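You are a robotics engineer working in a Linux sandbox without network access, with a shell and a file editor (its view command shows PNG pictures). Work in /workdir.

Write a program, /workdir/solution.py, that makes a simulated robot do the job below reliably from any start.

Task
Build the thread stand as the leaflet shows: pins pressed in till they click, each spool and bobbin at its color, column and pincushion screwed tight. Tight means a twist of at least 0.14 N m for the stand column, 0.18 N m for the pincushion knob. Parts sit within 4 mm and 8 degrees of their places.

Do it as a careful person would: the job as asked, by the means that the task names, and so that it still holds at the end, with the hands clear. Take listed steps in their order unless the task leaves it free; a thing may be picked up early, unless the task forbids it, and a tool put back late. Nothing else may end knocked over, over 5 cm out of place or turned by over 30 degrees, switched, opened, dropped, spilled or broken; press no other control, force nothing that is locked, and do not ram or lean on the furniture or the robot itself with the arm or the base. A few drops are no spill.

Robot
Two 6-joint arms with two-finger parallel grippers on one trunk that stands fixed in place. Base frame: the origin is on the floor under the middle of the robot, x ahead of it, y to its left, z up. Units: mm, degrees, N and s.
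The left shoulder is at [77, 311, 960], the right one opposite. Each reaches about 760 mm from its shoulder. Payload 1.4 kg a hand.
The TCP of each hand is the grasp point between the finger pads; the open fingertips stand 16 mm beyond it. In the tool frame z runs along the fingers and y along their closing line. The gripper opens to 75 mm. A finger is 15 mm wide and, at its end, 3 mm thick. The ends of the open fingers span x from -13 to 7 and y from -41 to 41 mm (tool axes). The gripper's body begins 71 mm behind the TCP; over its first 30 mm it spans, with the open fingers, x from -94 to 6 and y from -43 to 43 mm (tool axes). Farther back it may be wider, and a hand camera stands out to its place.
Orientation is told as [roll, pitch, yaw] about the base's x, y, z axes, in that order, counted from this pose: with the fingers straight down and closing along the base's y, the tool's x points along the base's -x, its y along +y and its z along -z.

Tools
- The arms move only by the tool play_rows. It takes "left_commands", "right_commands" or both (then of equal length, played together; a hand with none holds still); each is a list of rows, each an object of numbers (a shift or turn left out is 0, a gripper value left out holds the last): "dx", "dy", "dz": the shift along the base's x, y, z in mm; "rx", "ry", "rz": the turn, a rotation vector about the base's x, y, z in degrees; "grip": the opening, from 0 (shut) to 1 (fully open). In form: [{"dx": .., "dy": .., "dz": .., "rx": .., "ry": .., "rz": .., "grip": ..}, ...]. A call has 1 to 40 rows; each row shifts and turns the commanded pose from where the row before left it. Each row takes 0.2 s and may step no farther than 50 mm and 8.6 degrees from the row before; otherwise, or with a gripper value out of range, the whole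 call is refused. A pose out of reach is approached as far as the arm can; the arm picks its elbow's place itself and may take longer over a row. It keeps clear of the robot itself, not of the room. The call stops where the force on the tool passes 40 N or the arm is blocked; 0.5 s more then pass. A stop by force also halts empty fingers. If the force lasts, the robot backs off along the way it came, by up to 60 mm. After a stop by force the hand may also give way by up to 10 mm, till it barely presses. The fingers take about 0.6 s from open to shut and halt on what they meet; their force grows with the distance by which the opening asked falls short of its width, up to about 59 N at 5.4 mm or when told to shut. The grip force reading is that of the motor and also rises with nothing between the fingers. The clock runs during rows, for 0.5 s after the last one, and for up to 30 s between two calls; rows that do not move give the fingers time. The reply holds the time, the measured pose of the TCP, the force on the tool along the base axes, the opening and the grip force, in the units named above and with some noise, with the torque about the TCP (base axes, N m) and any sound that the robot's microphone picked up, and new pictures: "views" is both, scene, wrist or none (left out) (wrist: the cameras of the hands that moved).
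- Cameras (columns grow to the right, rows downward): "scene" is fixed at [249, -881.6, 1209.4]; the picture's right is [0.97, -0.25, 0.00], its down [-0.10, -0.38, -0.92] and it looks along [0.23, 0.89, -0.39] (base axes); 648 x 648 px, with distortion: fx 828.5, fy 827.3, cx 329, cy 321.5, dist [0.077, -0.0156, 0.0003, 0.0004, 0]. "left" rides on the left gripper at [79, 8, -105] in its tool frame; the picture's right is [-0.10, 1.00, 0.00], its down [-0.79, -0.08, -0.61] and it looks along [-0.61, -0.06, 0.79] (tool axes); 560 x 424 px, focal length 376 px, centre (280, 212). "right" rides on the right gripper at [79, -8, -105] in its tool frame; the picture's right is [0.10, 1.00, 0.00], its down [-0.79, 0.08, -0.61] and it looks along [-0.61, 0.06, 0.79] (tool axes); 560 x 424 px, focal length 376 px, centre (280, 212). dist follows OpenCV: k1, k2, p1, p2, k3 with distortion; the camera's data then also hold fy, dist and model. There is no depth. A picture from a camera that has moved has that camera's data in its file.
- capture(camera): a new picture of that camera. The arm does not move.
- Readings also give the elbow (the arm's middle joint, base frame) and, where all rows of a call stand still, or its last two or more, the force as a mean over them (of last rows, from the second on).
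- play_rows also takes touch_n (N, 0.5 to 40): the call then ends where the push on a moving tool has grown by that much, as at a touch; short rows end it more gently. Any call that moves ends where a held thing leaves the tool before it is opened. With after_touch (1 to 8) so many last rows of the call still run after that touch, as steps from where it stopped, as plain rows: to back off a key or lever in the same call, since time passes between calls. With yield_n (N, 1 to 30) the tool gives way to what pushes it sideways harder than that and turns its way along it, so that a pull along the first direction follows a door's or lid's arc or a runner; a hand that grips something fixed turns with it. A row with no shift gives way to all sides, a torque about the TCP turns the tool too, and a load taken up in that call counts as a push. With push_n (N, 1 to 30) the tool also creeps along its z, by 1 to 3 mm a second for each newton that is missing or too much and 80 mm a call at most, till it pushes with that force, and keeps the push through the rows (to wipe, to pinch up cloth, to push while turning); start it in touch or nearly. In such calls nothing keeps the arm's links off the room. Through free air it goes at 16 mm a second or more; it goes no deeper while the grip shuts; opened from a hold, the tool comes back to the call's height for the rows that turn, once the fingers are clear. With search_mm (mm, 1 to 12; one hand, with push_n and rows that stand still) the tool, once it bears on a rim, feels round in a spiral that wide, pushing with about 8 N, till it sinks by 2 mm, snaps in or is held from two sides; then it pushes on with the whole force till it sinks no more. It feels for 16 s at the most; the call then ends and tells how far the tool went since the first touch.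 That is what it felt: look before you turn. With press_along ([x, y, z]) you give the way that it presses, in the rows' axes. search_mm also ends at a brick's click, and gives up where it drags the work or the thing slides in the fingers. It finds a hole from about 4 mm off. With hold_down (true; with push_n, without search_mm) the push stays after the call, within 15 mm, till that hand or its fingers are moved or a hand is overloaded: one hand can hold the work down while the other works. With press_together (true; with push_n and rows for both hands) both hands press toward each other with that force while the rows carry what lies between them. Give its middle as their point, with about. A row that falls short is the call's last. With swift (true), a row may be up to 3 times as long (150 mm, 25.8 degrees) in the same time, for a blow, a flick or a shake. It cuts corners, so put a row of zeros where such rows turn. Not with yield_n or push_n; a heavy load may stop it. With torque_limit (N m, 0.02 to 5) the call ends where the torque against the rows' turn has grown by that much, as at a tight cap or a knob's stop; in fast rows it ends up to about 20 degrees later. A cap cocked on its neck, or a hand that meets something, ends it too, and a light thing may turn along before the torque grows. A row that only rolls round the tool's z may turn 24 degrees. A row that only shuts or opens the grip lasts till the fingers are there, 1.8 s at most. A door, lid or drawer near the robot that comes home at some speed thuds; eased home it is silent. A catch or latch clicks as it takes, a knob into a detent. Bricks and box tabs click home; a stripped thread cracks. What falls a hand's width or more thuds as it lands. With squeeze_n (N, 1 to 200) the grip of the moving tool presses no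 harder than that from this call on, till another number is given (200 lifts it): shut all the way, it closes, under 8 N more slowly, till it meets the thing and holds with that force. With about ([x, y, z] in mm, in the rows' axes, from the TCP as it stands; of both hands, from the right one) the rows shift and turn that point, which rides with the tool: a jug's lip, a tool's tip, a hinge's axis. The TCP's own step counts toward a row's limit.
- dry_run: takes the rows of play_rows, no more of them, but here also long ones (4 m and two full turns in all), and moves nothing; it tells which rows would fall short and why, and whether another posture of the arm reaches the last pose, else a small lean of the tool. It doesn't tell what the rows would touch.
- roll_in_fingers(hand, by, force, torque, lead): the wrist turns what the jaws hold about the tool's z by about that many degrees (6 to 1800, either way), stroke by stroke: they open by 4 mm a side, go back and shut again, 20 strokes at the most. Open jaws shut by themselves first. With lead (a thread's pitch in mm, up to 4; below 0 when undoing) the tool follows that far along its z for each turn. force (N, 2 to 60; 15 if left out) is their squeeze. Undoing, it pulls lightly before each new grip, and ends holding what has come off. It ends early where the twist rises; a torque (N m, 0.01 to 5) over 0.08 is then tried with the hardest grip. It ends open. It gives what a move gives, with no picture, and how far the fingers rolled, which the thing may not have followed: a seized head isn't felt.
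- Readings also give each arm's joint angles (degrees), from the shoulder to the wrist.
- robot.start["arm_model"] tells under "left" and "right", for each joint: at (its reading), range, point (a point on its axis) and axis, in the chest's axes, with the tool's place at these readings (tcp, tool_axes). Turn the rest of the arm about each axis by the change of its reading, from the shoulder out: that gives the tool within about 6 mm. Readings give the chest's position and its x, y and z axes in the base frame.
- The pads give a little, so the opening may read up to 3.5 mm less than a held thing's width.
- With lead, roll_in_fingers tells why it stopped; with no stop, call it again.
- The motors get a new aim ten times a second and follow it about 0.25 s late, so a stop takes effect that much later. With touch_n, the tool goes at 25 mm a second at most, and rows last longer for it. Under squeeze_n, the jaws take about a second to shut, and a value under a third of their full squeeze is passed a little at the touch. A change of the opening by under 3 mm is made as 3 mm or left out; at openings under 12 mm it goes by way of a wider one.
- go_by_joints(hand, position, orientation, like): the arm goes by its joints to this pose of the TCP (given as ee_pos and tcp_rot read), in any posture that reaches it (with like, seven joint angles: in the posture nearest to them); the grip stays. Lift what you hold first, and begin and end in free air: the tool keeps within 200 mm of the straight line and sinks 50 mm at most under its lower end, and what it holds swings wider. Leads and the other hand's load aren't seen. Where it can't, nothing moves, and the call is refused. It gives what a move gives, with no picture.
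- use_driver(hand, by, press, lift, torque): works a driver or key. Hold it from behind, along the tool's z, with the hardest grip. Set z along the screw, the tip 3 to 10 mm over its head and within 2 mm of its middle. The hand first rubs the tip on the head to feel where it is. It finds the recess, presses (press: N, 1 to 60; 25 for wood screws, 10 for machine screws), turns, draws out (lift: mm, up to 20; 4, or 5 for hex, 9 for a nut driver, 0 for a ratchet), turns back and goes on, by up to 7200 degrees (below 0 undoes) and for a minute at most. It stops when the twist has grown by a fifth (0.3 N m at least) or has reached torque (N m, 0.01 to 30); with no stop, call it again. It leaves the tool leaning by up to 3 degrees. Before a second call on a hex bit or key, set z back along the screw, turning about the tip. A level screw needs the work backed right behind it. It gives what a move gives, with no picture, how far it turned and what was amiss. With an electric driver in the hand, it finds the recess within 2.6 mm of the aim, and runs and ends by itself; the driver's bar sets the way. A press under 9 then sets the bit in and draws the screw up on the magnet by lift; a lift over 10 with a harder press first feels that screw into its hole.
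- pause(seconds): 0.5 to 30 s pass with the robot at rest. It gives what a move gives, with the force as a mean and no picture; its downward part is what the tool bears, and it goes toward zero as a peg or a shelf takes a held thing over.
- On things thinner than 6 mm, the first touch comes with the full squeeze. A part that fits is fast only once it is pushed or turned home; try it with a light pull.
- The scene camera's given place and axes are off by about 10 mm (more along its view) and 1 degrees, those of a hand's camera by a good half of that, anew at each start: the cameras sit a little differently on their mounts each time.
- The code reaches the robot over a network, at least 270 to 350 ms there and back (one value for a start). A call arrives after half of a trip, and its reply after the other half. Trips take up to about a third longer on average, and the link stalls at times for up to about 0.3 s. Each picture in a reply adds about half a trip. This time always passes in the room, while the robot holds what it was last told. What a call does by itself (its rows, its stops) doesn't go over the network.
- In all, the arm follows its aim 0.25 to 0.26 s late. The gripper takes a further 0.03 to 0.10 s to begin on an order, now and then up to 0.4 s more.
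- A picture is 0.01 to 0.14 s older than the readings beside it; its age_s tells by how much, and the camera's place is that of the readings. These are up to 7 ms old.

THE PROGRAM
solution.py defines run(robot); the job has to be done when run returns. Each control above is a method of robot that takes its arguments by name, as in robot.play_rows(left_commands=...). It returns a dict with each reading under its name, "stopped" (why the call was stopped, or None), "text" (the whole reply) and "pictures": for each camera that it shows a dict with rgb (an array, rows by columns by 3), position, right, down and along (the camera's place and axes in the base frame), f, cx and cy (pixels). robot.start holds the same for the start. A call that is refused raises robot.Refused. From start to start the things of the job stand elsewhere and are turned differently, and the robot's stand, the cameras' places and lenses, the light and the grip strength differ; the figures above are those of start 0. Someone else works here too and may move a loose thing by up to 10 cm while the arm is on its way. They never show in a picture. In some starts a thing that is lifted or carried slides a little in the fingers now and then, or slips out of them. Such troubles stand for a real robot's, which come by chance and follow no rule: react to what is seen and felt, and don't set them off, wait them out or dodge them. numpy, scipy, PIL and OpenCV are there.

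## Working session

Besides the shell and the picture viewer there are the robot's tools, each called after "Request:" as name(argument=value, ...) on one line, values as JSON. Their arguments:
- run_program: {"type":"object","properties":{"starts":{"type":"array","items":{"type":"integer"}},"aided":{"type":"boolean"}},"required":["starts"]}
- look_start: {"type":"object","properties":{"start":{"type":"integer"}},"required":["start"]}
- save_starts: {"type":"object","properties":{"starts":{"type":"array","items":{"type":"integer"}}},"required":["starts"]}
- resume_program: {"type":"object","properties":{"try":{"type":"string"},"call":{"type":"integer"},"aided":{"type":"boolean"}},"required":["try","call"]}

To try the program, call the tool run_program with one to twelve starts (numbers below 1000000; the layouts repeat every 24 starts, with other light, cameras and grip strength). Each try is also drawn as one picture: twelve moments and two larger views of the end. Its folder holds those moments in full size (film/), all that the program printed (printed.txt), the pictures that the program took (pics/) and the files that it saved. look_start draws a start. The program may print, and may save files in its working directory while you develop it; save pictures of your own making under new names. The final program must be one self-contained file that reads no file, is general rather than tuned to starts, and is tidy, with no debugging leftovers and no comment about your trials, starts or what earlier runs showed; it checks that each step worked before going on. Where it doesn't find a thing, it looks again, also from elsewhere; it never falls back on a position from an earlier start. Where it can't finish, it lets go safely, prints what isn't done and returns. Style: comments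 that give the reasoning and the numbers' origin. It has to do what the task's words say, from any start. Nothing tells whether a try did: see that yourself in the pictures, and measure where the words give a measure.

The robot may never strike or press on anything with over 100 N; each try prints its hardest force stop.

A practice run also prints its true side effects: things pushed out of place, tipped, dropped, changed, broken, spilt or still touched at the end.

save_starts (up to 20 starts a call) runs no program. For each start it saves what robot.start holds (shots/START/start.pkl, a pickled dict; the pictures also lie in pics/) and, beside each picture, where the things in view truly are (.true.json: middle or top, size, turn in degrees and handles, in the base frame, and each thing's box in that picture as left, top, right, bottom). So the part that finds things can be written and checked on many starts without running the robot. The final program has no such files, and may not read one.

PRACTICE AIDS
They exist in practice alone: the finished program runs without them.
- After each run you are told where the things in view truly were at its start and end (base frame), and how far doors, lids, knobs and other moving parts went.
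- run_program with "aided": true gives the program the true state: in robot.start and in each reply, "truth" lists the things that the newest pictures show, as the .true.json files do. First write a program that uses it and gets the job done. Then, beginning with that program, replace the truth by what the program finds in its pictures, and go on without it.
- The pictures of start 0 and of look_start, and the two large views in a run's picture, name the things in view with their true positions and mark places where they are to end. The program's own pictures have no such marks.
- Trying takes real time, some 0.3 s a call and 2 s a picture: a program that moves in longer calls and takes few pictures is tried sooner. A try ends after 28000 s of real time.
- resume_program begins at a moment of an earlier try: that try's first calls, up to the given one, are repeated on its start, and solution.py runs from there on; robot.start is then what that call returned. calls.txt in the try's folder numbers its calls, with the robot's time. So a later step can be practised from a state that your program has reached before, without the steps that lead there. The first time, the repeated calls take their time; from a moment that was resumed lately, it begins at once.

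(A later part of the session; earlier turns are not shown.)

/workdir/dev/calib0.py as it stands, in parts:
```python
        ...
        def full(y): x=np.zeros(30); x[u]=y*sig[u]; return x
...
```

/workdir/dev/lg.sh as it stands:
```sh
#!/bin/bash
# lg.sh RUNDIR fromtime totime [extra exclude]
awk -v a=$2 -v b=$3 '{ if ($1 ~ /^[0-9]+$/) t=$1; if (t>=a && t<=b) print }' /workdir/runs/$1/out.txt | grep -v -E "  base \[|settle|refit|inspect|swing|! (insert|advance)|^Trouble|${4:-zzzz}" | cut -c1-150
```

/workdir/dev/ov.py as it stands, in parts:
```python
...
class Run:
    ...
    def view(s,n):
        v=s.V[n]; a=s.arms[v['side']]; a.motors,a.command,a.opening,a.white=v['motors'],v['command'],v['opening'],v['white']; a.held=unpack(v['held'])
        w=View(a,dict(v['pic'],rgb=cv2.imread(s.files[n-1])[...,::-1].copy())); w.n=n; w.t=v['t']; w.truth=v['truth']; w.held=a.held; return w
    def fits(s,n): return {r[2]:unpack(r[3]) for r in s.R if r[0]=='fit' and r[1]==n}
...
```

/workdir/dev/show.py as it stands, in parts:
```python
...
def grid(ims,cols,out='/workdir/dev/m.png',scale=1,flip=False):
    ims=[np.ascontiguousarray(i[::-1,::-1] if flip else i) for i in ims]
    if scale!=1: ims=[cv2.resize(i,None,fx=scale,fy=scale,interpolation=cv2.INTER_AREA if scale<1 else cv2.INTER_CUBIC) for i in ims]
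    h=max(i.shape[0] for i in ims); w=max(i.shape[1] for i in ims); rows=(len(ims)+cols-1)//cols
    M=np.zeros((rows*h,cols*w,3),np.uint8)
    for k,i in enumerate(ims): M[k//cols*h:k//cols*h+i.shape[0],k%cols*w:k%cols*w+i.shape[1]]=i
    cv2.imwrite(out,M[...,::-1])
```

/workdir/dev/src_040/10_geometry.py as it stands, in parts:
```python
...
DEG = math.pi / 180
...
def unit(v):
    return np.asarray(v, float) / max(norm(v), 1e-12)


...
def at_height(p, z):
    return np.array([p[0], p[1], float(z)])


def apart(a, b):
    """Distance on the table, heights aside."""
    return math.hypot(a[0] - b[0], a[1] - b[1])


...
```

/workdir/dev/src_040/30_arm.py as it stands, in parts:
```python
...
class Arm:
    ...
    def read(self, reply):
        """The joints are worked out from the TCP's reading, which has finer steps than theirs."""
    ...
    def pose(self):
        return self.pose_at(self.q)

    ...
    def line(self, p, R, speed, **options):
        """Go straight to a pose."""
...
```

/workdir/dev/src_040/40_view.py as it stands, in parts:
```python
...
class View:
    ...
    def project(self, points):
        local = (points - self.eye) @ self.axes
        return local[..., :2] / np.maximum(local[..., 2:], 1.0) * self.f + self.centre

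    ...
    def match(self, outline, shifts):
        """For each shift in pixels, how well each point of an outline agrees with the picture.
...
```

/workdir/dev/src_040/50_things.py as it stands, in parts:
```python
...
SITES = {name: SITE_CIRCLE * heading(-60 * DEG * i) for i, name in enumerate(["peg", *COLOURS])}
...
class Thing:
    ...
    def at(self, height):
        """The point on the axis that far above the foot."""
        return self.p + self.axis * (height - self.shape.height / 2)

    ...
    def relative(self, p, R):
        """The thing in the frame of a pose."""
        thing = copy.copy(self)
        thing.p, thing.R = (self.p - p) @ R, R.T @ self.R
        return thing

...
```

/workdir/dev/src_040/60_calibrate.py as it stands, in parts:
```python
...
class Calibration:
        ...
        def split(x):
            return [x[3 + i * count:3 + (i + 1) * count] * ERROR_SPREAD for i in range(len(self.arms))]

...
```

View /workdir/dev/m.png

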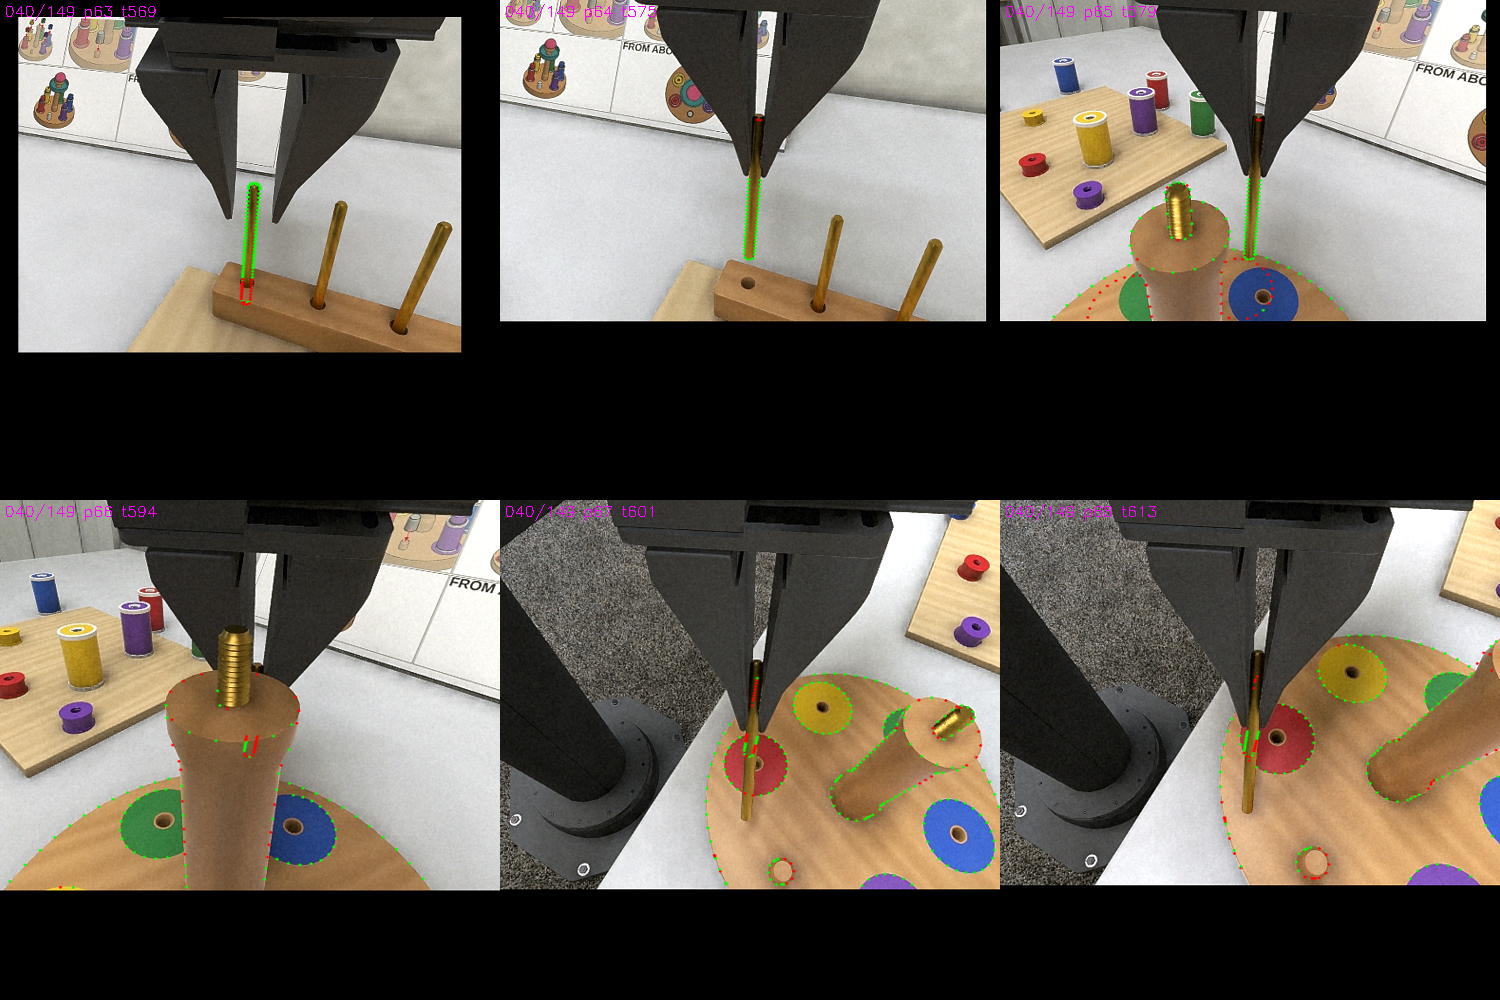

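```bash
cd /workdir; cat dev/sends.py; cd dev; python sends.py 040_start140 560 573 | cut -c1-220; sed -n '/^1230/,/^1275/p' ../runs/040_start140/out.txt | tail -0; grep -n "route" ../runs/040_start140/out.txt | sed -n 5,8p; cat ../src/80_look.py
```

```text
"""sends.py run c0 c1: joint-level records"""
from ov import *
r=Run(sys.argv[1]); np.set_printoptions(precision=2,suppress=True,linewidth=220)
for x in r.R:
    if x[0]=='send' and int(sys.argv[2])<=x[1]<=int(sys.argv[3]):
        a=r.arms[x[3]]; a.command,a.motors=x[4],x[5]
        print(x[1],x[3][0],x[9][:6],'p',a.pose()[0].round(1),'q',(x[5]/DEG).round(1),'lead',((x[4]-x[5])/DEG).round(1),'L2',(x[6][:,1]/DEG).round(1),'F',np.round(x[7]).astype(int))
560 r view p [468.4  66.4 826.5] q [42.7 56.8 55.8 43.3 -1.3  1.9] lead [ 0.4  3.5 -0.7  0.2  0.1  0.4] L2 [-1.5  1.7] F [-3 -2  5]
561 r follow p [467.7  66.4 825.9] q [42.3 56.3 56.9 42.3 -0.6  0.4] lead [-0.3  3.4  1.3 -0.2  0.6 -0.4] L2 [-1.5  1.7] F [ 2  2 10]
562 r follow p [468.1  65.3 825. ] q [42.1 55.9 58.  41.5 -0.1 -0.1] lead [-0.1  5.   1.   2.8  0.2  0.1] L2 [-1.5  1.7] F [ 1  2 13]
563 r follow p [467.   66.1 824.3] q [42.7 56.  57.9 41.6 -0.9  0.8] lead [ 0.6  6.1  1.9  3.  -0.9  0.7] L2 [-1.5  1.7] F [ 1  1 16]
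564 r follow p [466.7  65.9 823.4] q [42.8 56.1 58.  41.5 -1.2  1.1] lead [ 0.5  7.2  2.5  3.5 -0.5  0.5] L2 [-1.5  1.7] F [-1 -1 17]
565 r follow p [466.7  65.9 822.5] q [42.3 56.1 58.1 41.4 -0.7  1.2] lead [-0.3  8.3  3.   4.1  1.   0.4] L2 [-1.5  1.7] F [-1 -2 20]
566 r follow p [466.7  65.7 821.4] q [42.2 56.4 57.8 41.6 -0.3  1.1] lead [-0.2  9.2  4.   4.4  0.5  0.5] L2 [-1.5  1.7] F [-2 -1 22]
567 r follow p [466.4  65.3 817.6] q [42.6 57.1 57.3 41.9 -0.2  1.2] lead [0.8 9.6 5.1 4.6 0.5 0.3] L2 [-1.5  1.7] F [-4 -4 26]
568 r follow p [465.3  64.4 813. ] q [42.6 57.4 57.6 41.7 -0.3  1.1] lead [ 0.7 10.4  5.5  5.3  0.5  0.5] L2 [-1.5  1.7] F [ 0 -1 27]
569 r relax p [528.3 118.9 923.9] q [42.4 58.8 36.7 41.4 -0.4  1.3] lead [ 0.7 -0.3 21.4  0.8  0.6  0.3] L2 [-1.5  1.7] F [-1 -2  0]
572 r follow p [ 269.2 -438.5  977.7] q [-28.3   3.  103.   74.6  -0.9 -28.5] lead [-0.8 -1.   0.9  0.5  0.6 -0.7] L2 [-1.5  1.7] F [ 4 -1  1]
573 l follow p [449.4  49.8 878.5] q [-32.9  44.4  64.7  65.   12.9 -60.7] lead [-1.  -1.   2.8 -2.2  1.  -1.4] L2 [-2.5  0.2] F [-3  3  0]
296: 956 c424 p110 route TURN30 right lean24 d0 az14 c0.0 -> right lean24 d0 az42 c0.5 [461.9  57.3 798. ] t0 SEAT gap 7.0 cpu4
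304:1005 c442 p114 route  right lean24 d0 az14 c0.0 -> right lean24 d0 az42 c0.7 [463.   63.9 798. ] t0 SEAT gap 7.0 cpu2
350:1133 c506 p130 route TURN60 right lean24 d0 az10 c0.0 -> right lean24 d0 az42 c0.7 [463.2  64.3 798. ] t0 SEAT gap 7.0 cpu5
358:1178 c520 p134 route  right lean24 d0 az10 c0.0 -> right lean24 d0 az42 c0.9 [465.7  65.6 798. ] t0 SEAT gap 7.0 cpu2


# ---------------------------------------------------------------------------
# Looking
# ---------------------------------------------------------------------------

# Poses of the left hand (x, y, z, azimuth, tilt), mirrored for the right one. They pass well
# over the tallest loose part, and together they see that half of the table from all sides.
HOME = (270, 440, 975, 0, 0)
OVERVIEWS = [(280, 400, 980, -30, 15), (400, 400, 920, 60, 15), (400, 300, 980, 60, 15),
             (340, 300, 980, 30, 15), (460, 200, 920, -30, 15), (280, 200, 980, 30, 15),
             (280, 100, 980, 30, 15), (230, 100, 980, 0, 15)]
# The order of the search: what is easily told comes first and is not mistaken for the rest.
PARTS = [DISH, COLUMN, CUSHION, *SPOOLS.values(), *BOBBINS.values(), *[PIN] * len(COLOURS), THIMBLE]


def posture(arm, x, y, z, azimuth, tilt):
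    return arm.joints_for(np.array([x, y * arm.sign, z], float),
                          tool_rotation(azimuth * arm.sign * DEG, tilt * DEG), spare=4 * DEG)


class Eyes:
    """Moves the hands' cameras about and keeps the table's model true."""

    def __init__(self, robot):
        self.arms = [Arm(robot, side) for side in ("left", "right")]
        self.table = self.planner = None
        self.base_lost = False

    # -- Getting about. One arm works at a time, and the other waits at home.

    def travel(self, arm, goal, **options):
        if goal is None:
            raise Trouble(f"the {arm.side} arm does not reach that far")
        way = self.planner.way(arm, goal, arm.held) if self.planner else [arm.q, goal]
        arm.follow(paced(way, 170 if arm.held else 250), **options)

    def park(self, arm):
        if abs(arm.q - posture(arm, *HOME)).max() > 6 * DEG:
            self.travel(arm, posture(arm, *HOME))

    def go(self, arm, goal):
        """Bring an arm to a posture and return what it sees from there."""
        for other in self.arms:
            if other is not arm:
                self.park(other)
        self.travel(arm, goal, views="wrist")
        return arm.view()

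    def nearest_arm(self, place):
        return min(self.arms, key=lambda arm: apart(arm.root, place))

    def look_at(self, arm, target, count, nearest=170):
        views = []
        for _ in range(count):
            views.append(self.go(arm, self.planner.viewpoint(arm, target, views, nearest)))
        return views

    def overview(self, arm):
        goals = [posture(arm, *pose) for pose in OVERVIEWS]
        return [self.go(arm, goal) for goal in goals
                if goal is not None and (not self.planner or self.planner.leeway(arm, goal, arm.opening) > 22)]

    # -- The first survey

    def survey(self):
        """Calibrate the arms on the base, then map the table and the parts on it."""
        calibration, views = Calibration(self.arms), []
        self.table = self.planner = None
        for arm in self.arms:
            self.park(arm)
        for arm in self.arms:
            arm.grip(FULL_OPENING)
            seen = self.overview(arm)
            calibration.add_fingers(seen)
            views += seen
        calibration.solve()
        for view in views:
            view.place()
            calibration.add(view)
        for arm in self.arms * 3:
            if sum(view.arm is arm for view, *_ in calibration.sightings) < 6 or len(views) < 28:
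                calibration.solve()
                views += self.circle_base(arm, calibration, views)
        # A sound fit leaves less than the noise that was allowed for.
        if len(calibration.sightings) < 10 or calibration.solve() > 2.5:
            raise Trouble("the arms could not be calibrated on the base")
        for view in views:
            view.place()
        self.table = Table(calibration.base, views)
        self.planner = Planner(self.arms, self.table)
        self.list_parts(views)
        # The pins are too thin to be sure of from afar, and the hands are to work between them.
        pins = [thing.p for thing in self.table.loose if thing.shape is PIN]
        if pins:
            rack = np.median(pins, axis=0)
            self.list_parts(views + self.look_at(self.nearest_arm(rack), rack, 3, 270))

    def list_parts(self, views):
        self.table.loose = []
        for shape in dict.fromkeys(PARTS):
            count = PARTS.count(shape)
            self.table.loose += self.table.candidates(shape, views, count + 5, undisturbed=True)[:count]

    def circle_base(self, arm, calibration, views):
        """Six looks at the base in postures as unlike as can be, which tells the joints' errors apart."""
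        rough = calibration.base or next(filter(None, map(spot_base, views)), None)
        if rough is None:
            raise Trouble("the base is nowhere to be seen")
        target, options = at_height(rough.p, BASE_TOP), []
        for distances in aims(arm, target, range(260, 460, 30), range(-45, 46, 15), (0, 15, 30, 45),
                              (-45, -20, 0, 20, 45)):
            options += [(q, eye) for q, eye in distances if min(arm.pose_at(q)[0][2], eye[2] - 10) > 905][:1]
        used = [view.motors for view in views if view.arm is arm and norm(view.eye - target) < 470] + [arm.q]
        goals, seen = [], []
        for _ in range(min(6, len(options))):
            goals.append(max(options, key=lambda option: min(norm(option[0] - q) for q in used + goals)
                             / norm(option[1] - target))[0])
        while goals:
            seen.append(self.go(arm, goals.pop(int(np.argmin([norm(q - arm.q) for q in goals])))))
            calibration.add(seen[-1])
        return seen

    # -- Keeping track of the base and the parts

    def sight_base(self, view):
        """The base's pose as this very picture shows it, which the table's model then follows."""
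        base, others = self.table.base, list(self.table.loose)
        if view.arm.held:
            others.append(view.arm.held.carried(*view.tool))
        others = [thing for thing in others if apart(thing.p, base.p) < 200]

        def fitted(guess):
            return fit(guess, [view], (4, 4, 1.5), (0.4, 0.4, 5), (6, 4, 3, 2), others=others)

        seen = fitted(search(base, [view], (7, 7), others=others))
        # Turned by sixths, it differs only in its colours.
        sixths = [Thing(base.shape, seen.p, rot_z(yaw * DEG) @ seen.R) for yaw in range(0, 360, 60)]
        likeliest = max(sixths, key=lambda thing: view.agreement(thing.outline(view, others)))
        tried = [likeliest] * (likeliest is not sixths[0])
        if seen.support < 0.55:
            # It has been turned or moved.
            anywhere = [search(Thing(base.shape, rough.p, rot_z(yaw * DEG)), [view], (22, 22), others=others)
                        for rough in filter(None, (base, spot_base(view))) for yaw in range(0, 360, 8)]
            tried += sorted(anywhere, key=lambda thing: -thing.evidence)[:4]
        # It takes a good sight of the discs to tell that, which shows some 70 points of its outline.
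        seen = max([seen] + [thing for thing in map(fitted, tried) if thing.evidence > 70], key=merit)
        # Where it was expected, a small piece of it will do.
        self.base_lost = seen.support < 0.38 or seen.evidence < (20 if apart(seen.p, base.p) < 8 else 40)
        if self.base_lost:
            raise Trouble("the base is not where it was")
        self.table.base = Thing(base.shape, at_height(seen.p, base.p[2]), rot_z(math.atan2(*seen.R[1::-1, 0])))
        return seen

    def find_base(self):
        for arm, nearest in itertools.product(sorted(self.arms, key=lambda arm: not arm.held), (280, 380)):
            try:
                return self.sight_base(self.look_at(arm, at_height(self.table.base.p, BASE_TOP), 1, nearest)[0])
            except Trouble:
                continue
        raise Trouble("the base was lost from sight")

    def refit(self, thing, views):
        """A resting part after new looks at it; its support tells whether it is still there."""
        others = [other for other in self.table.things() if apart(other.p, thing.p) < 200
                  and (other.shape is not thing.shape or apart(other.p, thing.p) > 4)]
        start = search(thing, views, (6, 6), others=others)
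        return fit(thing, views, (3, 3, 1), (0.7, 0.7, 4), others=others, start=start)

    def inspect(self, guess):
        """Look at a supposed part from two sides. Returns it, or None, and the pictures."""
        table, shape = self.table, guess.shape
        if guess not in table.loose:
            table.loose.append(guess)
        views = self.look_at(self.nearest_arm(guess.p), guess.p, 2)
        table.loose.remove(guess)
        for index, neighbour in enumerate(table.loose):
            if apart(neighbour.p, guess.p) < 120 and (seen := self.refit(neighbour, views)).support > 0.55:
                table.loose[index] = seen if seen.evidence > 25 else neighbour
        thing = table.recognise(shape, {tilt for tilts, *_ in SIGNS[shape] for tilt in tilts}, guess.p, views)
        if thing is None or thing.support < least_support(thing) or thing.evidence < 25:
            return None, views
        # A part that nearly stands or lies flat on the ground does so exactly.
        tilt = angle(thing.axis, UP)
        flat = min(np.array(FLAT_TILTS.get(shape, (0, 90, 180))) * DEG, key=lambda flat: abs(flat - tilt))
        if (off := abs(tilt - flat)) < 12 * DEG:
            flat = 0.0 if shape.reversible and flat > 100 * DEG else flat
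            rests = [resting(shape, thing.p, ground, flat, math.atan2(*thing.axis[1::-1]))
                     for ground in table.grounds(thing.p, shape, flat)]
            rest = min(rests, key=lambda rest: abs(rest.p[2] - thing.p[2]))
            seen = self.refit(rest, views)
            if abs(rest.p[2] - thing.p[2]) < 6 and (off < 6 * DEG or seen.support > 0.85 * thing.support):
                thing = seen
        if not table.plausible(thing):
            return None, views
        table.loose.append(thing)
        return thing, views

    def find(self, shape):
        """A loose part of a shape and close pictures of it. If it is not where it was, the
        search goes round that place and then over the whole table."""
        known = sorted((thing for thing in self.table.loose if thing.shape is shape),
                       key=lambda thing: apart(thing.p, self.table.base.p))

        def guesses():
            for thing in known + [self.table.base]:
                yield from [thing] * (thing.shape is shape)
                yield from self.table.candidates(shape, self.look_at(self.nearest_arm(thing.p), thing.p, 4, 270))[:2]
            views = [view for arm in self.arms for view in self.overview(arm)]
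            yield from self.table.candidates(shape, views, 10)[:5]

        for guess in guesses():
            thing, views = self.inspect(guess)
            if thing:
                return thing, views
        raise Trouble(f"the {shape.name} is nowhere to be seen")
```

```bash
cd /workdir/dev; cat > t24.py <<'E'
from ov import *
import re,sys
rows=[]
for d in sys.argv[1:]:
    r=Run(d); L=open(f'../runs/{r.d}/out.txt').read().split('\n'); cur=None; ref=None
    for i,l in enumerate(L):
        if '=====' in l: cur=l.split('=====')[1].strip(); ref=None
        m=re.match(r'\s*\d+ c(\d+) p(\d+)   depth (\S+) ?(bel \S+ true (\S+))?',l)
        if m and cur=='pin':
            n=int(m[2]); v=r.V[n]; a=r.arms[v['side']]; a.motors,a.command,a.errors=v['motors'],v['command'],v['errors']
            p,R=a.pose(); lead=(a.command-a.motors)[1]/DEG
            if ref is None:
                held=r.fits(n)['held'].relative(p,R); foot=held.at(0); ref=(p+R@foot)[2]; l0=lead; continue
            nxt=' '.join(L[i+1:i+12]); nxt=nxt.split('settle')[0]
            res='snap' if 'snap' in nxt else 'noclick' if 'press False' in nxt else '-'
            rows.append((d[-9:],n,float(m[3]),ref-(p+R@foot)[2],lead-l0,m[5] and 772-float(m[5]),res))
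for x in sorted(rows,key=lambda x:x[3]): print('%s p%d pic %.1f kin %.1f dlead %.1f true %s %s'%x)
E
python t24.py $(cd ../runs; ls -d 040* 038*) > t24.txt; wc -l t24.txt; awk '{printf "%s/%s/%s/%s%s  ", $6,$4,$10,$8,($11=="snap"?"*":($11=="noclick"?"!":""))} NR%6==0{print ""}' t24.txt
```

```text
168 t24.txt
-0.3/-0.3/0.0/0.1  -0.2/-0.1/0.0/0.1  -0.2/2.2/0.0/0.6  -0.2/2.1/0.0/-0.1  -0.2/1.9/0.0/0.3  -0.1/2.2/0.0/-0.0  
-0.1/-0.1/None/-0.2  -0.1/2.3/0.0/0.2  -0.0/2.7/None/0.0  -0.0/0.2/0.0/0.1  0.0/4.5/0.0/0.0!  0.1/0.3/None/0.0  
0.1/1.8/1.0/-0.0  0.1/3.1/0.0/-0.0!  0.1/1.3/None/-0.1  0.1/1.5/0.0/-0.1  0.1/0.1/0.0/-0.1  0.2/-0.0/0.0/0.2  
0.2/1.8/None/-0.0  0.2/-0.3/None/0.2  0.2/0.1/None/0.0  0.3/3.0/None/0.1  0.3/0.1/None/0.3  0.3/1.1/None/0.0  
0.3/0.1/None/-0.2  0.4/3.8/None/0.3!  0.4/0.1/0.0/-0.1  0.4/2.2/None/-0.1  0.5/0.9/None/0.2  0.5/2.1/1.0/-0.0  
0.6/-0.9/0.0/-0.0  0.7/1.0/None/0.2  0.7/2.0/None/-0.1  0.8/2.2/None/0.2  0.9/2.1/None/-0.2  1.0/2.5/None/0.1  
1.1/1.9/1.0/0.1  1.3/2.0/2.0/0.1  1.4/1.9/1.0/0.1  1.4/2.2/None/-0.3  1.5/1.8/None/-0.1  1.5/1.7/None/-0.1  
1.5/2.5/None/-0.1  1.5/2.0/None/-0.1  1.6/1.6/2.0/0.3  1.6/2.0/None/-0.1  1.7/1.9/2.0/0.2  1.8/1.9/2.0/0.1  
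1.8/1.6/None/-0.1  1.8/1.9/2.0/-0.2  1.8/1.9/None/-0.1  1.9/2.0/2.0/-0.1  1.9/1.0/None/0.1  2.3/1.8/None/-0.3  
2.5/3.1/None/-0.3!  2.5/2.7/None/-1.1  2.6/2.3/None/0.3  2.7/0.8/None/-0.0  2.8/-2.4/None/-0.2  2.8/-1.8/None/-0.2  
2.9/-2.3/None/0.2  2.9/-3.3/None/-0.2  3.0/2.2/None/0.4  3.0/2.7/3.0/-0.8  3.1/2.8/4.0/-0.1  3.2/4.4/None/0.3!  
3.2/2.8/None/-0.8  3.3/4.5/None/0.2!  3.3/2.3/None/-0.7  3.3/-0.9/None/-0.2  3.4/3.0/None/-0.7*  3.5/3.4/None/-0.3!  
3.5/3.3/None/-0.8*  3.5/1.4/None/-0.2  3.5/3.3/4.0/-0.4*  3.5/3.3/4.0/-0.1*  3.5/2.6/4.0/-0.4  3.6/2.8/4.0/-0.0  
3.6/2.6/None/-0.2  3.7/3.8/3.0/-0.9*  3.8/2.2/4.0/-0.8*  3.8/2.9/4.0/0.0  3.9/3.2/4.0/-0.1*  3.9/3.0/4.0/-0.3!  
4.0/3.1/4.0/-0.9*  4.0/3.8/4.0/-0.3*  4.1/3.5/4.0/-0.3*  4.1/2.8/4.0/-0.8  4.2/3.7/None/-0.9*  4.3/5.0/5.0/-0.4*  
4.3/3.3/4.0/-0.1*  4.4/4.0/None/0.1*  4.4/5.2/4.0/-0.1!  4.4/3.4/4.0/-0.4*  4.4/3.1/5.0/-0.4*  4.4/3.4/4.0/-0.2*  
4.4/3.7/5.0/-0.1*  4.4/3.5/None/-0.5*  4.5/3.5/5.0/-0.6*  4.5/3.1/4.0/-0.2!  4.5/2.8/4.0/-0.1  4.5/3.7/5.0/-0.3*  
4.6/3.4/None/-0.2*  4.6/3.5/5.0/-0.4*  4.7/4.0/4.0/-1.3*  4.7/3.3/5.0/-0.1*  4.7/3.8/4.0/-1.0*  4.7/2.7/None/0.1  
4.7/3.3/5.0/-0.3*  4.8/3.4/5.0/0.1*  4.8/3.5/None/-0.3!  4.8/3.0/None/-0.4*  4.8/3.9/None/0.3*  4.9/3.8/3.0/-0.9*  
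4.9/2.9/None/0.1  4.9/4.3/None/-0.4*  5.0/3.7/5.0/0.2*  5.0/4.8/None/0.0!  5.0/3.3/None/-0.1*  5.0/3.0/4.0/0.1*  
5.0/4.0/None/-0.1*  5.0/4.8/1.0/-0.2!  5.1/4.1/4.0/-0.9*  5.1/4.1/4.0/-1.0*  5.2/4.6/3.0/-1.0*  5.2/3.6/6.0/-0.6*  
5.2/3.6/None/-0.9*  5.2/1.8/None/-0.3  5.2/6.5/5.0/-0.6!  5.2/3.6/None/-0.1!  5.2/3.5/None/-0.1*  5.2/4.0/5.0/-0.0*  
5.3/4.1/4.0/-0.7*  5.3/4.1/2.0/-0.6*  5.4/4.3/None/-0.7*  5.4/3.8/4.0/-1.3*  5.6/4.9/None/-0.7*  5.6/4.2/None/-0.4*  
5.7/4.3/None/-0.5*  5.7/4.5/5.0/-0.6*  5.8/4.9/6.0/-0.7*  5.9/4.7/None/-0.6*  5.9/4.4/3.0/-1.1*  5.9/4.2/6.0/-0.1*  
5.9/4.5/None/-0.2*  5.9/6.5/6.0/-0.7*  6.0/4.5/6.0/-0.7*  6.0/4.2/6.0/-0.5*  6.1/5.5/6.0/-0.1!  6.1/4.5/None/-0.3*  
6.2/4.6/None/-0.5*  6.3/4.3/None/-0.4*  6.3/4.6/6.0/-0.1*  6.3/4.5/6.0/-0.7*  6.3/5.9/None/-0.0*  6.4/4.2/None/-0.7*  
6.4/5.7/6.0/-0.5*  6.4/5.5/6.0/-0.3!  6.4/4.4/7.0/-0.1*  6.4/6.6/6.0/-0.3*  6.5/3.8/6.0/-0.2*  6.6/6.6/7.0/-0.0!  
6.7/4.6/6.0/-0.4*  6.7/3.8/7.0/-0.3*  6.7/5.5/6.0/-0.5*  6.8/7.3/None/0.1*  7.0/3.0/None/-0.3!  10.3/5.8/None/-1.1!  
```

```bash
cd /workdir/dev; cat > t25.py <<'E'
from ov import *
import re,sys
rows=[]
for d in sys.argv[1:]:
    r=Run(d); L=open(f'../runs/{r.d}/out.txt').read().split('\n'); cur=None; ref=None
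    def hand(n):
        v=r.V[n]; a=r.arms[v['side']]; a.motors,a.command,a.errors=v['motors'],v['command'],v['errors']; return a.pose()
    def rel(n,foot):
        p,R=hand(n); b=r.fits(n)['base']; f=p+R@foot
        h=min((b.p+b.R@at_height(s,0) for s in SITES.values()),key=lambda h:apart(h,f))
        al=unit(at_height(-R[:,0],0)); return np.array([(f-h)@al,(f-h)@R[:,1]])
    for i,l in enumerate(L):
        if '=====' in l: cur=l.split('=====')[1].strip(); ref=None; k=0
        m=re.match(r'\s*\d+ c(\d+) p(\d+)   depth (\S+) ?(bel \S+ true (\S+))?',l)
        if m and cur=='pin':
            n=int(m[2]); p,R=hand(n)
            if ref is None:
                foot=r.fits(n)['held'].relative(p,R).at(0); ref=(p+R@foot)[2]; n0=n; continue
            k+=1; kin=ref-(p+R@foot)[2]
            up=lambda n: r.fits(n)['held'].relative(*hand(n)).at(0)
            if n-1==n0: continue
            rows.append((r.d[-8:],n,k,kin,*rel(n,foot),*rel(n,up(n-1)),(up(n-1)-foot)[0]))
import pickle; pickle.dump(rows,open('t25.pkl','wb'))
A=np.array([x[2:] for x in rows],float); hit=A[:,1]>2.5
print(len(A),hit.sum(),'first tries',(A[:,0]==1).sum(),(hit&(A[:,0]==1)).sum())
for nm,c in(('frozen along',2),('frozen side',3),('hover along',4),('hover side',5),('drift',6)):
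    print(nm,'hit: %.2f +- %.2f'%(A[hit,c].mean(),A[hit,c].std()),'miss: %.2f +- %.2f'%(A[~hit,c].mean(),A[~hit,c].std()))
im=np.full((700,1400,3),255,np.uint8)
for o,c in((350,2),(1050,4)):
    cv2.circle(im,(o,350),60,(0,0,0)); cv2.line(im,(o-340,350),(o+340,350),(0,0,0)); cv2.line(im,(o,0),(o,700),(0,0,0))
    for a in A: cv2.circle(im,(int(o+60*a[c+1]),int(350-60*a[c])),4,(0,170,0) if a[1]>2.5 else (255,0,0) if a[1]>1 else (0,0,255),-1 if a[0]==1 else 1)
cv2.imwrite('m.png',im)
E
python t25.py $(cd ../runs; ls -d 040* 038*)
```

```text
168 114 first tries 94 77
frozen along hit: 1.10 +- 3.52 miss: 2.35 +- 2.79
frozen side hit: -0.01 +- 0.53 miss: 0.23 +- 0.66
hover along hit: 0.64 +- 2.33 miss: 1.94 +- 2.91
hover side hit: -0.02 +- 0.46 miss: 0.17 +- 0.68
drift hit: 0.08 +- 1.10 miss: 0.64 +- 1.14
```

View /workdir/dev/m.png

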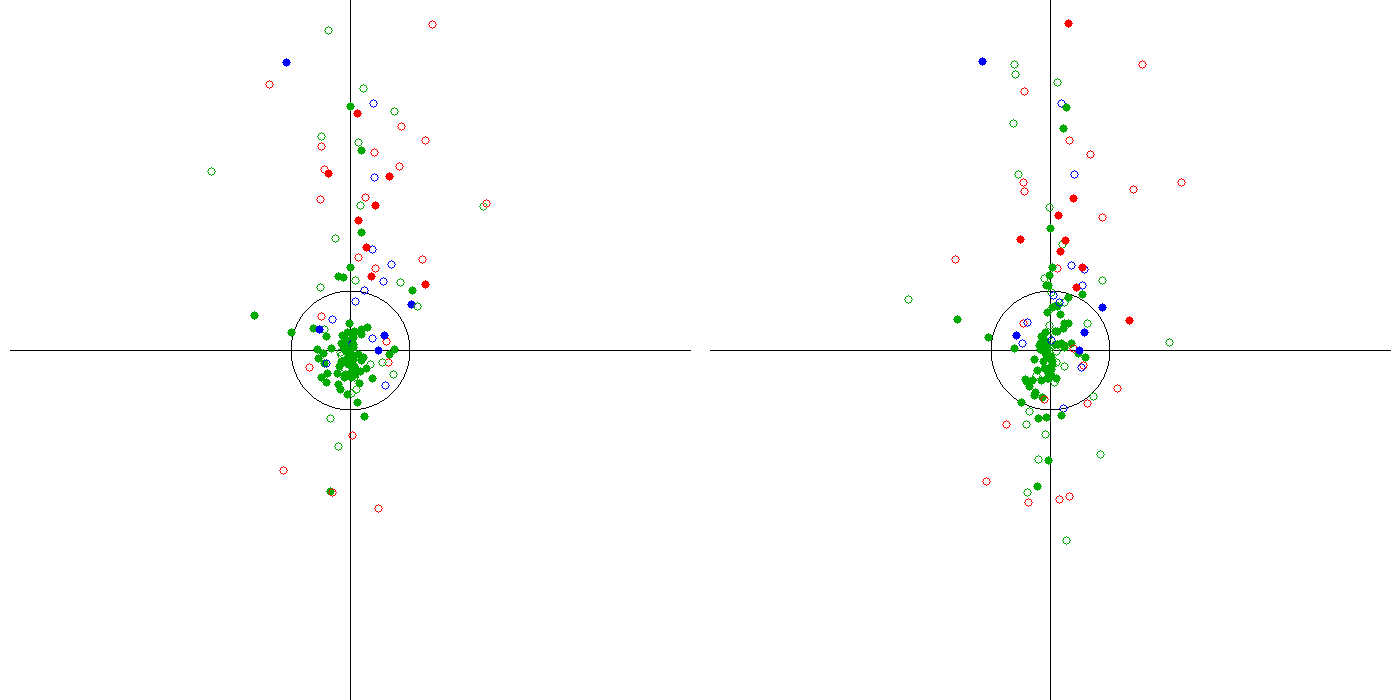

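```bash
cd /workdir; grep -E "start140" dev/t24.txt | sort -t p -k2 -n | awk '{printf "%s pic %s kin %s %s | ", $2,$4,$6,$11}'; echo; dev/lg.sh 040_start140 1178 1420 "close|push (6|9|12|18|21) " | head -60; cd dev; python ov.py 040_start140 '[138,139,140,141,142,143,157,158,159,160]' 5 330 110
```

```text
p80 pic 3.8 kin 5.4 snap | p94 pic 3.5 kin 4.5 snap | p106 pic 3.7 kin 4.5 snap | p122 pic 5.9 kin 6.3 snap | p142 pic 4.4 kin 3.2 noclick | p153 pic 1.4 kin 3.5 - | p156 pic 1.8 kin 2.3 - | p159 pic 3.1 kin 2.5 noclick | p164 pic 0.8 kin 2.7 - | p167 pic -2.4 kin 2.8 - | p172 pic -2.3 kin 2.9 - | p174 pic -1.8 kin 2.8 - | p176 pic -3.3 kin 2.9 - | p180 pic -0.9 kin 3.3 - | p189 pic 2.7 kin 2.5 - | p192 pic 2.2 kin 0.8 - | p197 pic 2.7 kin -0.0 - | p200 pic 3.3 kin 3.5 snap | 
1178 c520 p134 route  right lean24 d0 az10 c0.0 -> right lean24 d0 az42 c0.9 [465.7  65.6 798. ] t0 SEAT gap 7.0 cpu2
1193 c526 p137   held d [0.5 0.1 0.1] turn [ 0.1 -0.  -0.1] s0.90 e40  w 4.0
1197 c527 p138   held d [0.2 0.1 0. ] turn [ 0.1 -0.  -0.1] s0.95 e42  w 4.0
1210 c535 p138   sink 17.4: [ -0.2   2.  -10.2] in 5 F [-4.7 -4.2  5.3]
1212 c536 p139   held d [-1.1  0.3 -0.4] turn [ 0.3 -0.  -0.1] s0.79 e33  w 4.0
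1212 c536 p139   depth 3.5 
1212 c536 p139   held d [-0.1 -0.  -0. ] turn [-0.  0.  0.] s0.81 e34  w 4.0
1212 c536 p139   bears pin 3.5
1229 c548 p140   held d [-1.3  0.1 -0.4] turn [-0.  0.  0.] s0.80 e32  w 4.0
1234 c552 p141   held d [-0.6 -0.  -0.2] turn [-0.1  0.   0. ] s0.83 e34  w 4.0
1246 c559 p141   sink 10.9: [ 0.6  1.2 -8.7] in 7 F [-2.7 -1.2  5.9]
1247 c560 p142   held d [ 1.8 -0.2  0.6] turn [-0.2  0.   0.1] s0.64 e28  w 4.0
1247 c560 p142   depth 4.4 
1249 c561 p142     push 3 [0.8 1.6 6.6] [ 0.4 -0.3  0.1] F [ 1.5  2.3 10.5]
1254 c565 p142     push 15 [-0.3  1.1  3.2] [ 0.5 -0.3 -0.5] F [-1.4 -1.6 19.5]
1258 c568 p142     push 24 [-2.8 -0.8 -6.3] [ 0.1  0.8 -0.3] F [-0.2 -0.6 26.7]
1260 c569 p142     push 24 [ 75.1  67.  107. ] [ 13.2 -13.8  -0.5] F [-0.8 -1.7  0.2]
1260 c569 p142 press False 9 F [-0.8 -1.7  0.2]
1260 c569 p142   lowered True -95.4 
1260 c569 p142 inserted pin
1263 c571 p142 ! send the right arm was stopped: row 2 (row 2: the arm is stretched; short by 40.0 mm and 5.0 degrees)
1263 c571 p142 ===== pin
1274 c573 p143 height pin None
1278 c574 p144 height pin None
1282 c575 p145 height pin None
1293 c577 p146 ! check the pin is not in its place
1293 c577 p146 ===== pin
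1296 c578 p147   held d [-1.9 -0.2 -6.9] turn [-0.6  0.   0.3] s0.92 e33 SLID w 4.0
1307 c584 p147   sink 17.0: [-1.6 -0.4 -7.8] in 4 F [-1.8 -1.   5.6]
1308 c585 p148   held d [0.7 0.1 0.2] turn [ 0.5 -0.  -0.2] s0.69 e25  w 4.0
1308 c585 p148   depth 2.4 
1308 c585 p148   held d [0.2 0.3 0.1] turn [ 0.5 -0.  -0.3] s0.72 e26  w 4.0
1308 c585 p148   bears pin 2.4
1321 c593 p149   held d [1.1 0.2 0.4] turn [ 0.1 -0.  -0.1] s0.63 e23  w 4.0
1330 c600 p150   held d [1.9 0.2 0.6] turn [ 0.3 -0.  -0.2] s0.63 e24  w 4.0
1336 c604 p151   held d [-2.7  0.4 -1. ] turn [ 0.1 -0.  -0.1] s0.82 e26  w 4.0
1339 c607 p152   held d [-3.2  0.5 -1.1] turn [ 0.3 -0.  -0.2] s0.66 e21  w 4.0
1348 c612 p152   sink 12.8: [-2.3 -1.  -7.8] in 5 F [-4.2 -2.6  7.1]
1349 c613 p153   held d [-2.1  0.3 -0.7] turn [ 0.1 -0.  -0.1] s0.60 e20  w 4.0
1349 c613 p153   depth 1.4 
1363 c623 p154   held d [-0.8  0.3 -0.3] turn [ 0.3 -0.  -0.2] s0.64 e22  w 4.0
1366 c625 p155   held d [-0.2  0.4 -0.1] turn [ 0.6 -0.  -0.3] s0.65 e24  w 4.0
1374 c630 p155   sink 10.0: [-1.7 -0.5 -6.8] in 5 F [-4.2 -4.4  4.8]
1376 c631 p156   held d [-0.4  0.4 -0.1] turn [ 0.6 -0.  -0.4] s0.59 e21  w 4.0
1376 c631 p156   depth 1.8 
1385 c638 p157   held d [0.4 0.3 0.1] turn [ 0.6 -0.  -0.3] s0.57 e20  w 4.0
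1399 c648 p158   held d [-0.6  0.2 -0.2] turn [ 0.  0. -0.] s0.56 e19  w 4.0
1407 c653 p158   sink 12.3: [-1.  -0.9 -8.5] in 5 F [-5.5 -4.9  5.2]
1408 c654 p159   held d [1.  0.2 0.4] turn [ 0.1 -0.  -0. ] s0.54 e19  w 4.0
1408 c654 p159   depth 3.1 
1410 c655 p159     push 3 [0.5 0.5 8.3] [ 0.  -0.1  0.2] F [0.6 0.2 9.5]
1415 c659 p159     push 15 [-1.2 -0.4  5.3] [0.1 0.2 0.3] F [-2.1 -1.9 21.9]
1417 c660 p159     push 15 [0.5 1.7 9. ] [ 0.5 -0.1  0.3] F [-1.6 -0.9  5.7]
1417 c660 p159 press False 6 F [-1.6 -0.9  5.7]
1417 c660 p159   lowered False 2.6 
1418 c661 p160   held d [ 1.1 -0.   0.4] turn [-0.1  0.   0.1] s0.52 e19  w 4.0
1418 c661 p160   held d [0.2 0.2 0. ] turn [-0.1  0.   0.1] s0.51 e17  w 4.0
1418 c661 p160   bears pin 3.1
```

View /workdir/dev/m.png

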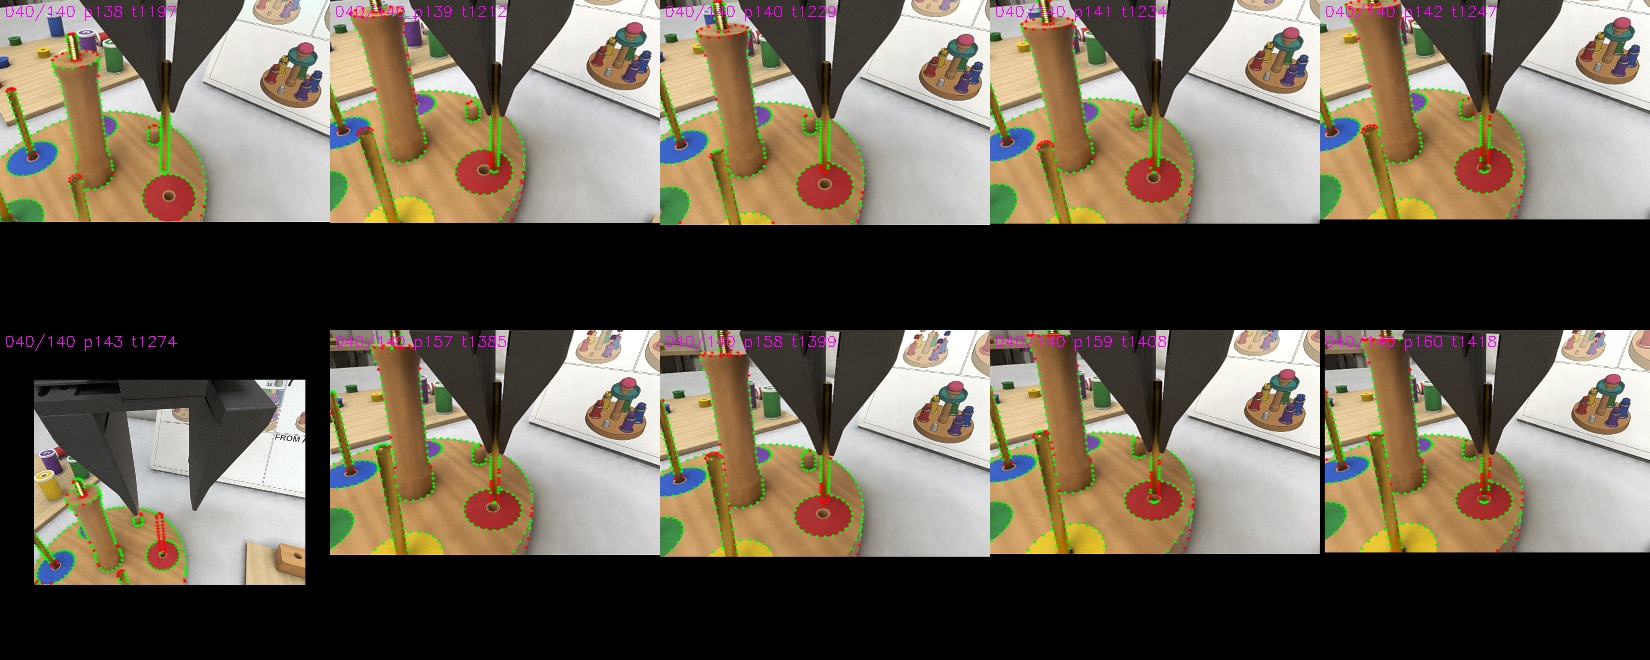

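```bash
cd /workdir/dev; cat > zoom.py <<'E'
"""zoom.py run 'ids' cols [px]: raw crops round the held part's foot"""
from ov import *
r=Run(sys.argv[1]); H=int(sys.argv[4]) if len(sys.argv)>4 else 30; o=[]
for n in eval(sys.argv[2]):
    w=r.view(n); t=r.fits(n)['held']; u=w.project(t.at(0)[None])[0]
    im=cv2.imread(r.files[n-1])[...,::-1]; im=cv2.getRectSubPix(np.ascontiguousarray(im),(2*H,2*H),(float(u[0]),float(u[1])))
    im=cv2.resize(im,(300,300),interpolation=cv2.INTER_CUBIC)[::-1,::-1].copy(); cv2.circle(im,(150,150),2,(255,255,255),-1)
    cv2.putText(im,'p%d'%n,(4,16),0,.5,(255,255,255),1); o.append(im)
grid(o,int(sys.argv[3]))
E
python zoom.py 040_start140 '[139,141,142,148,153,156,159,164,167,172,174,176,180,189,200]' 5
```

```text
(no output)
```

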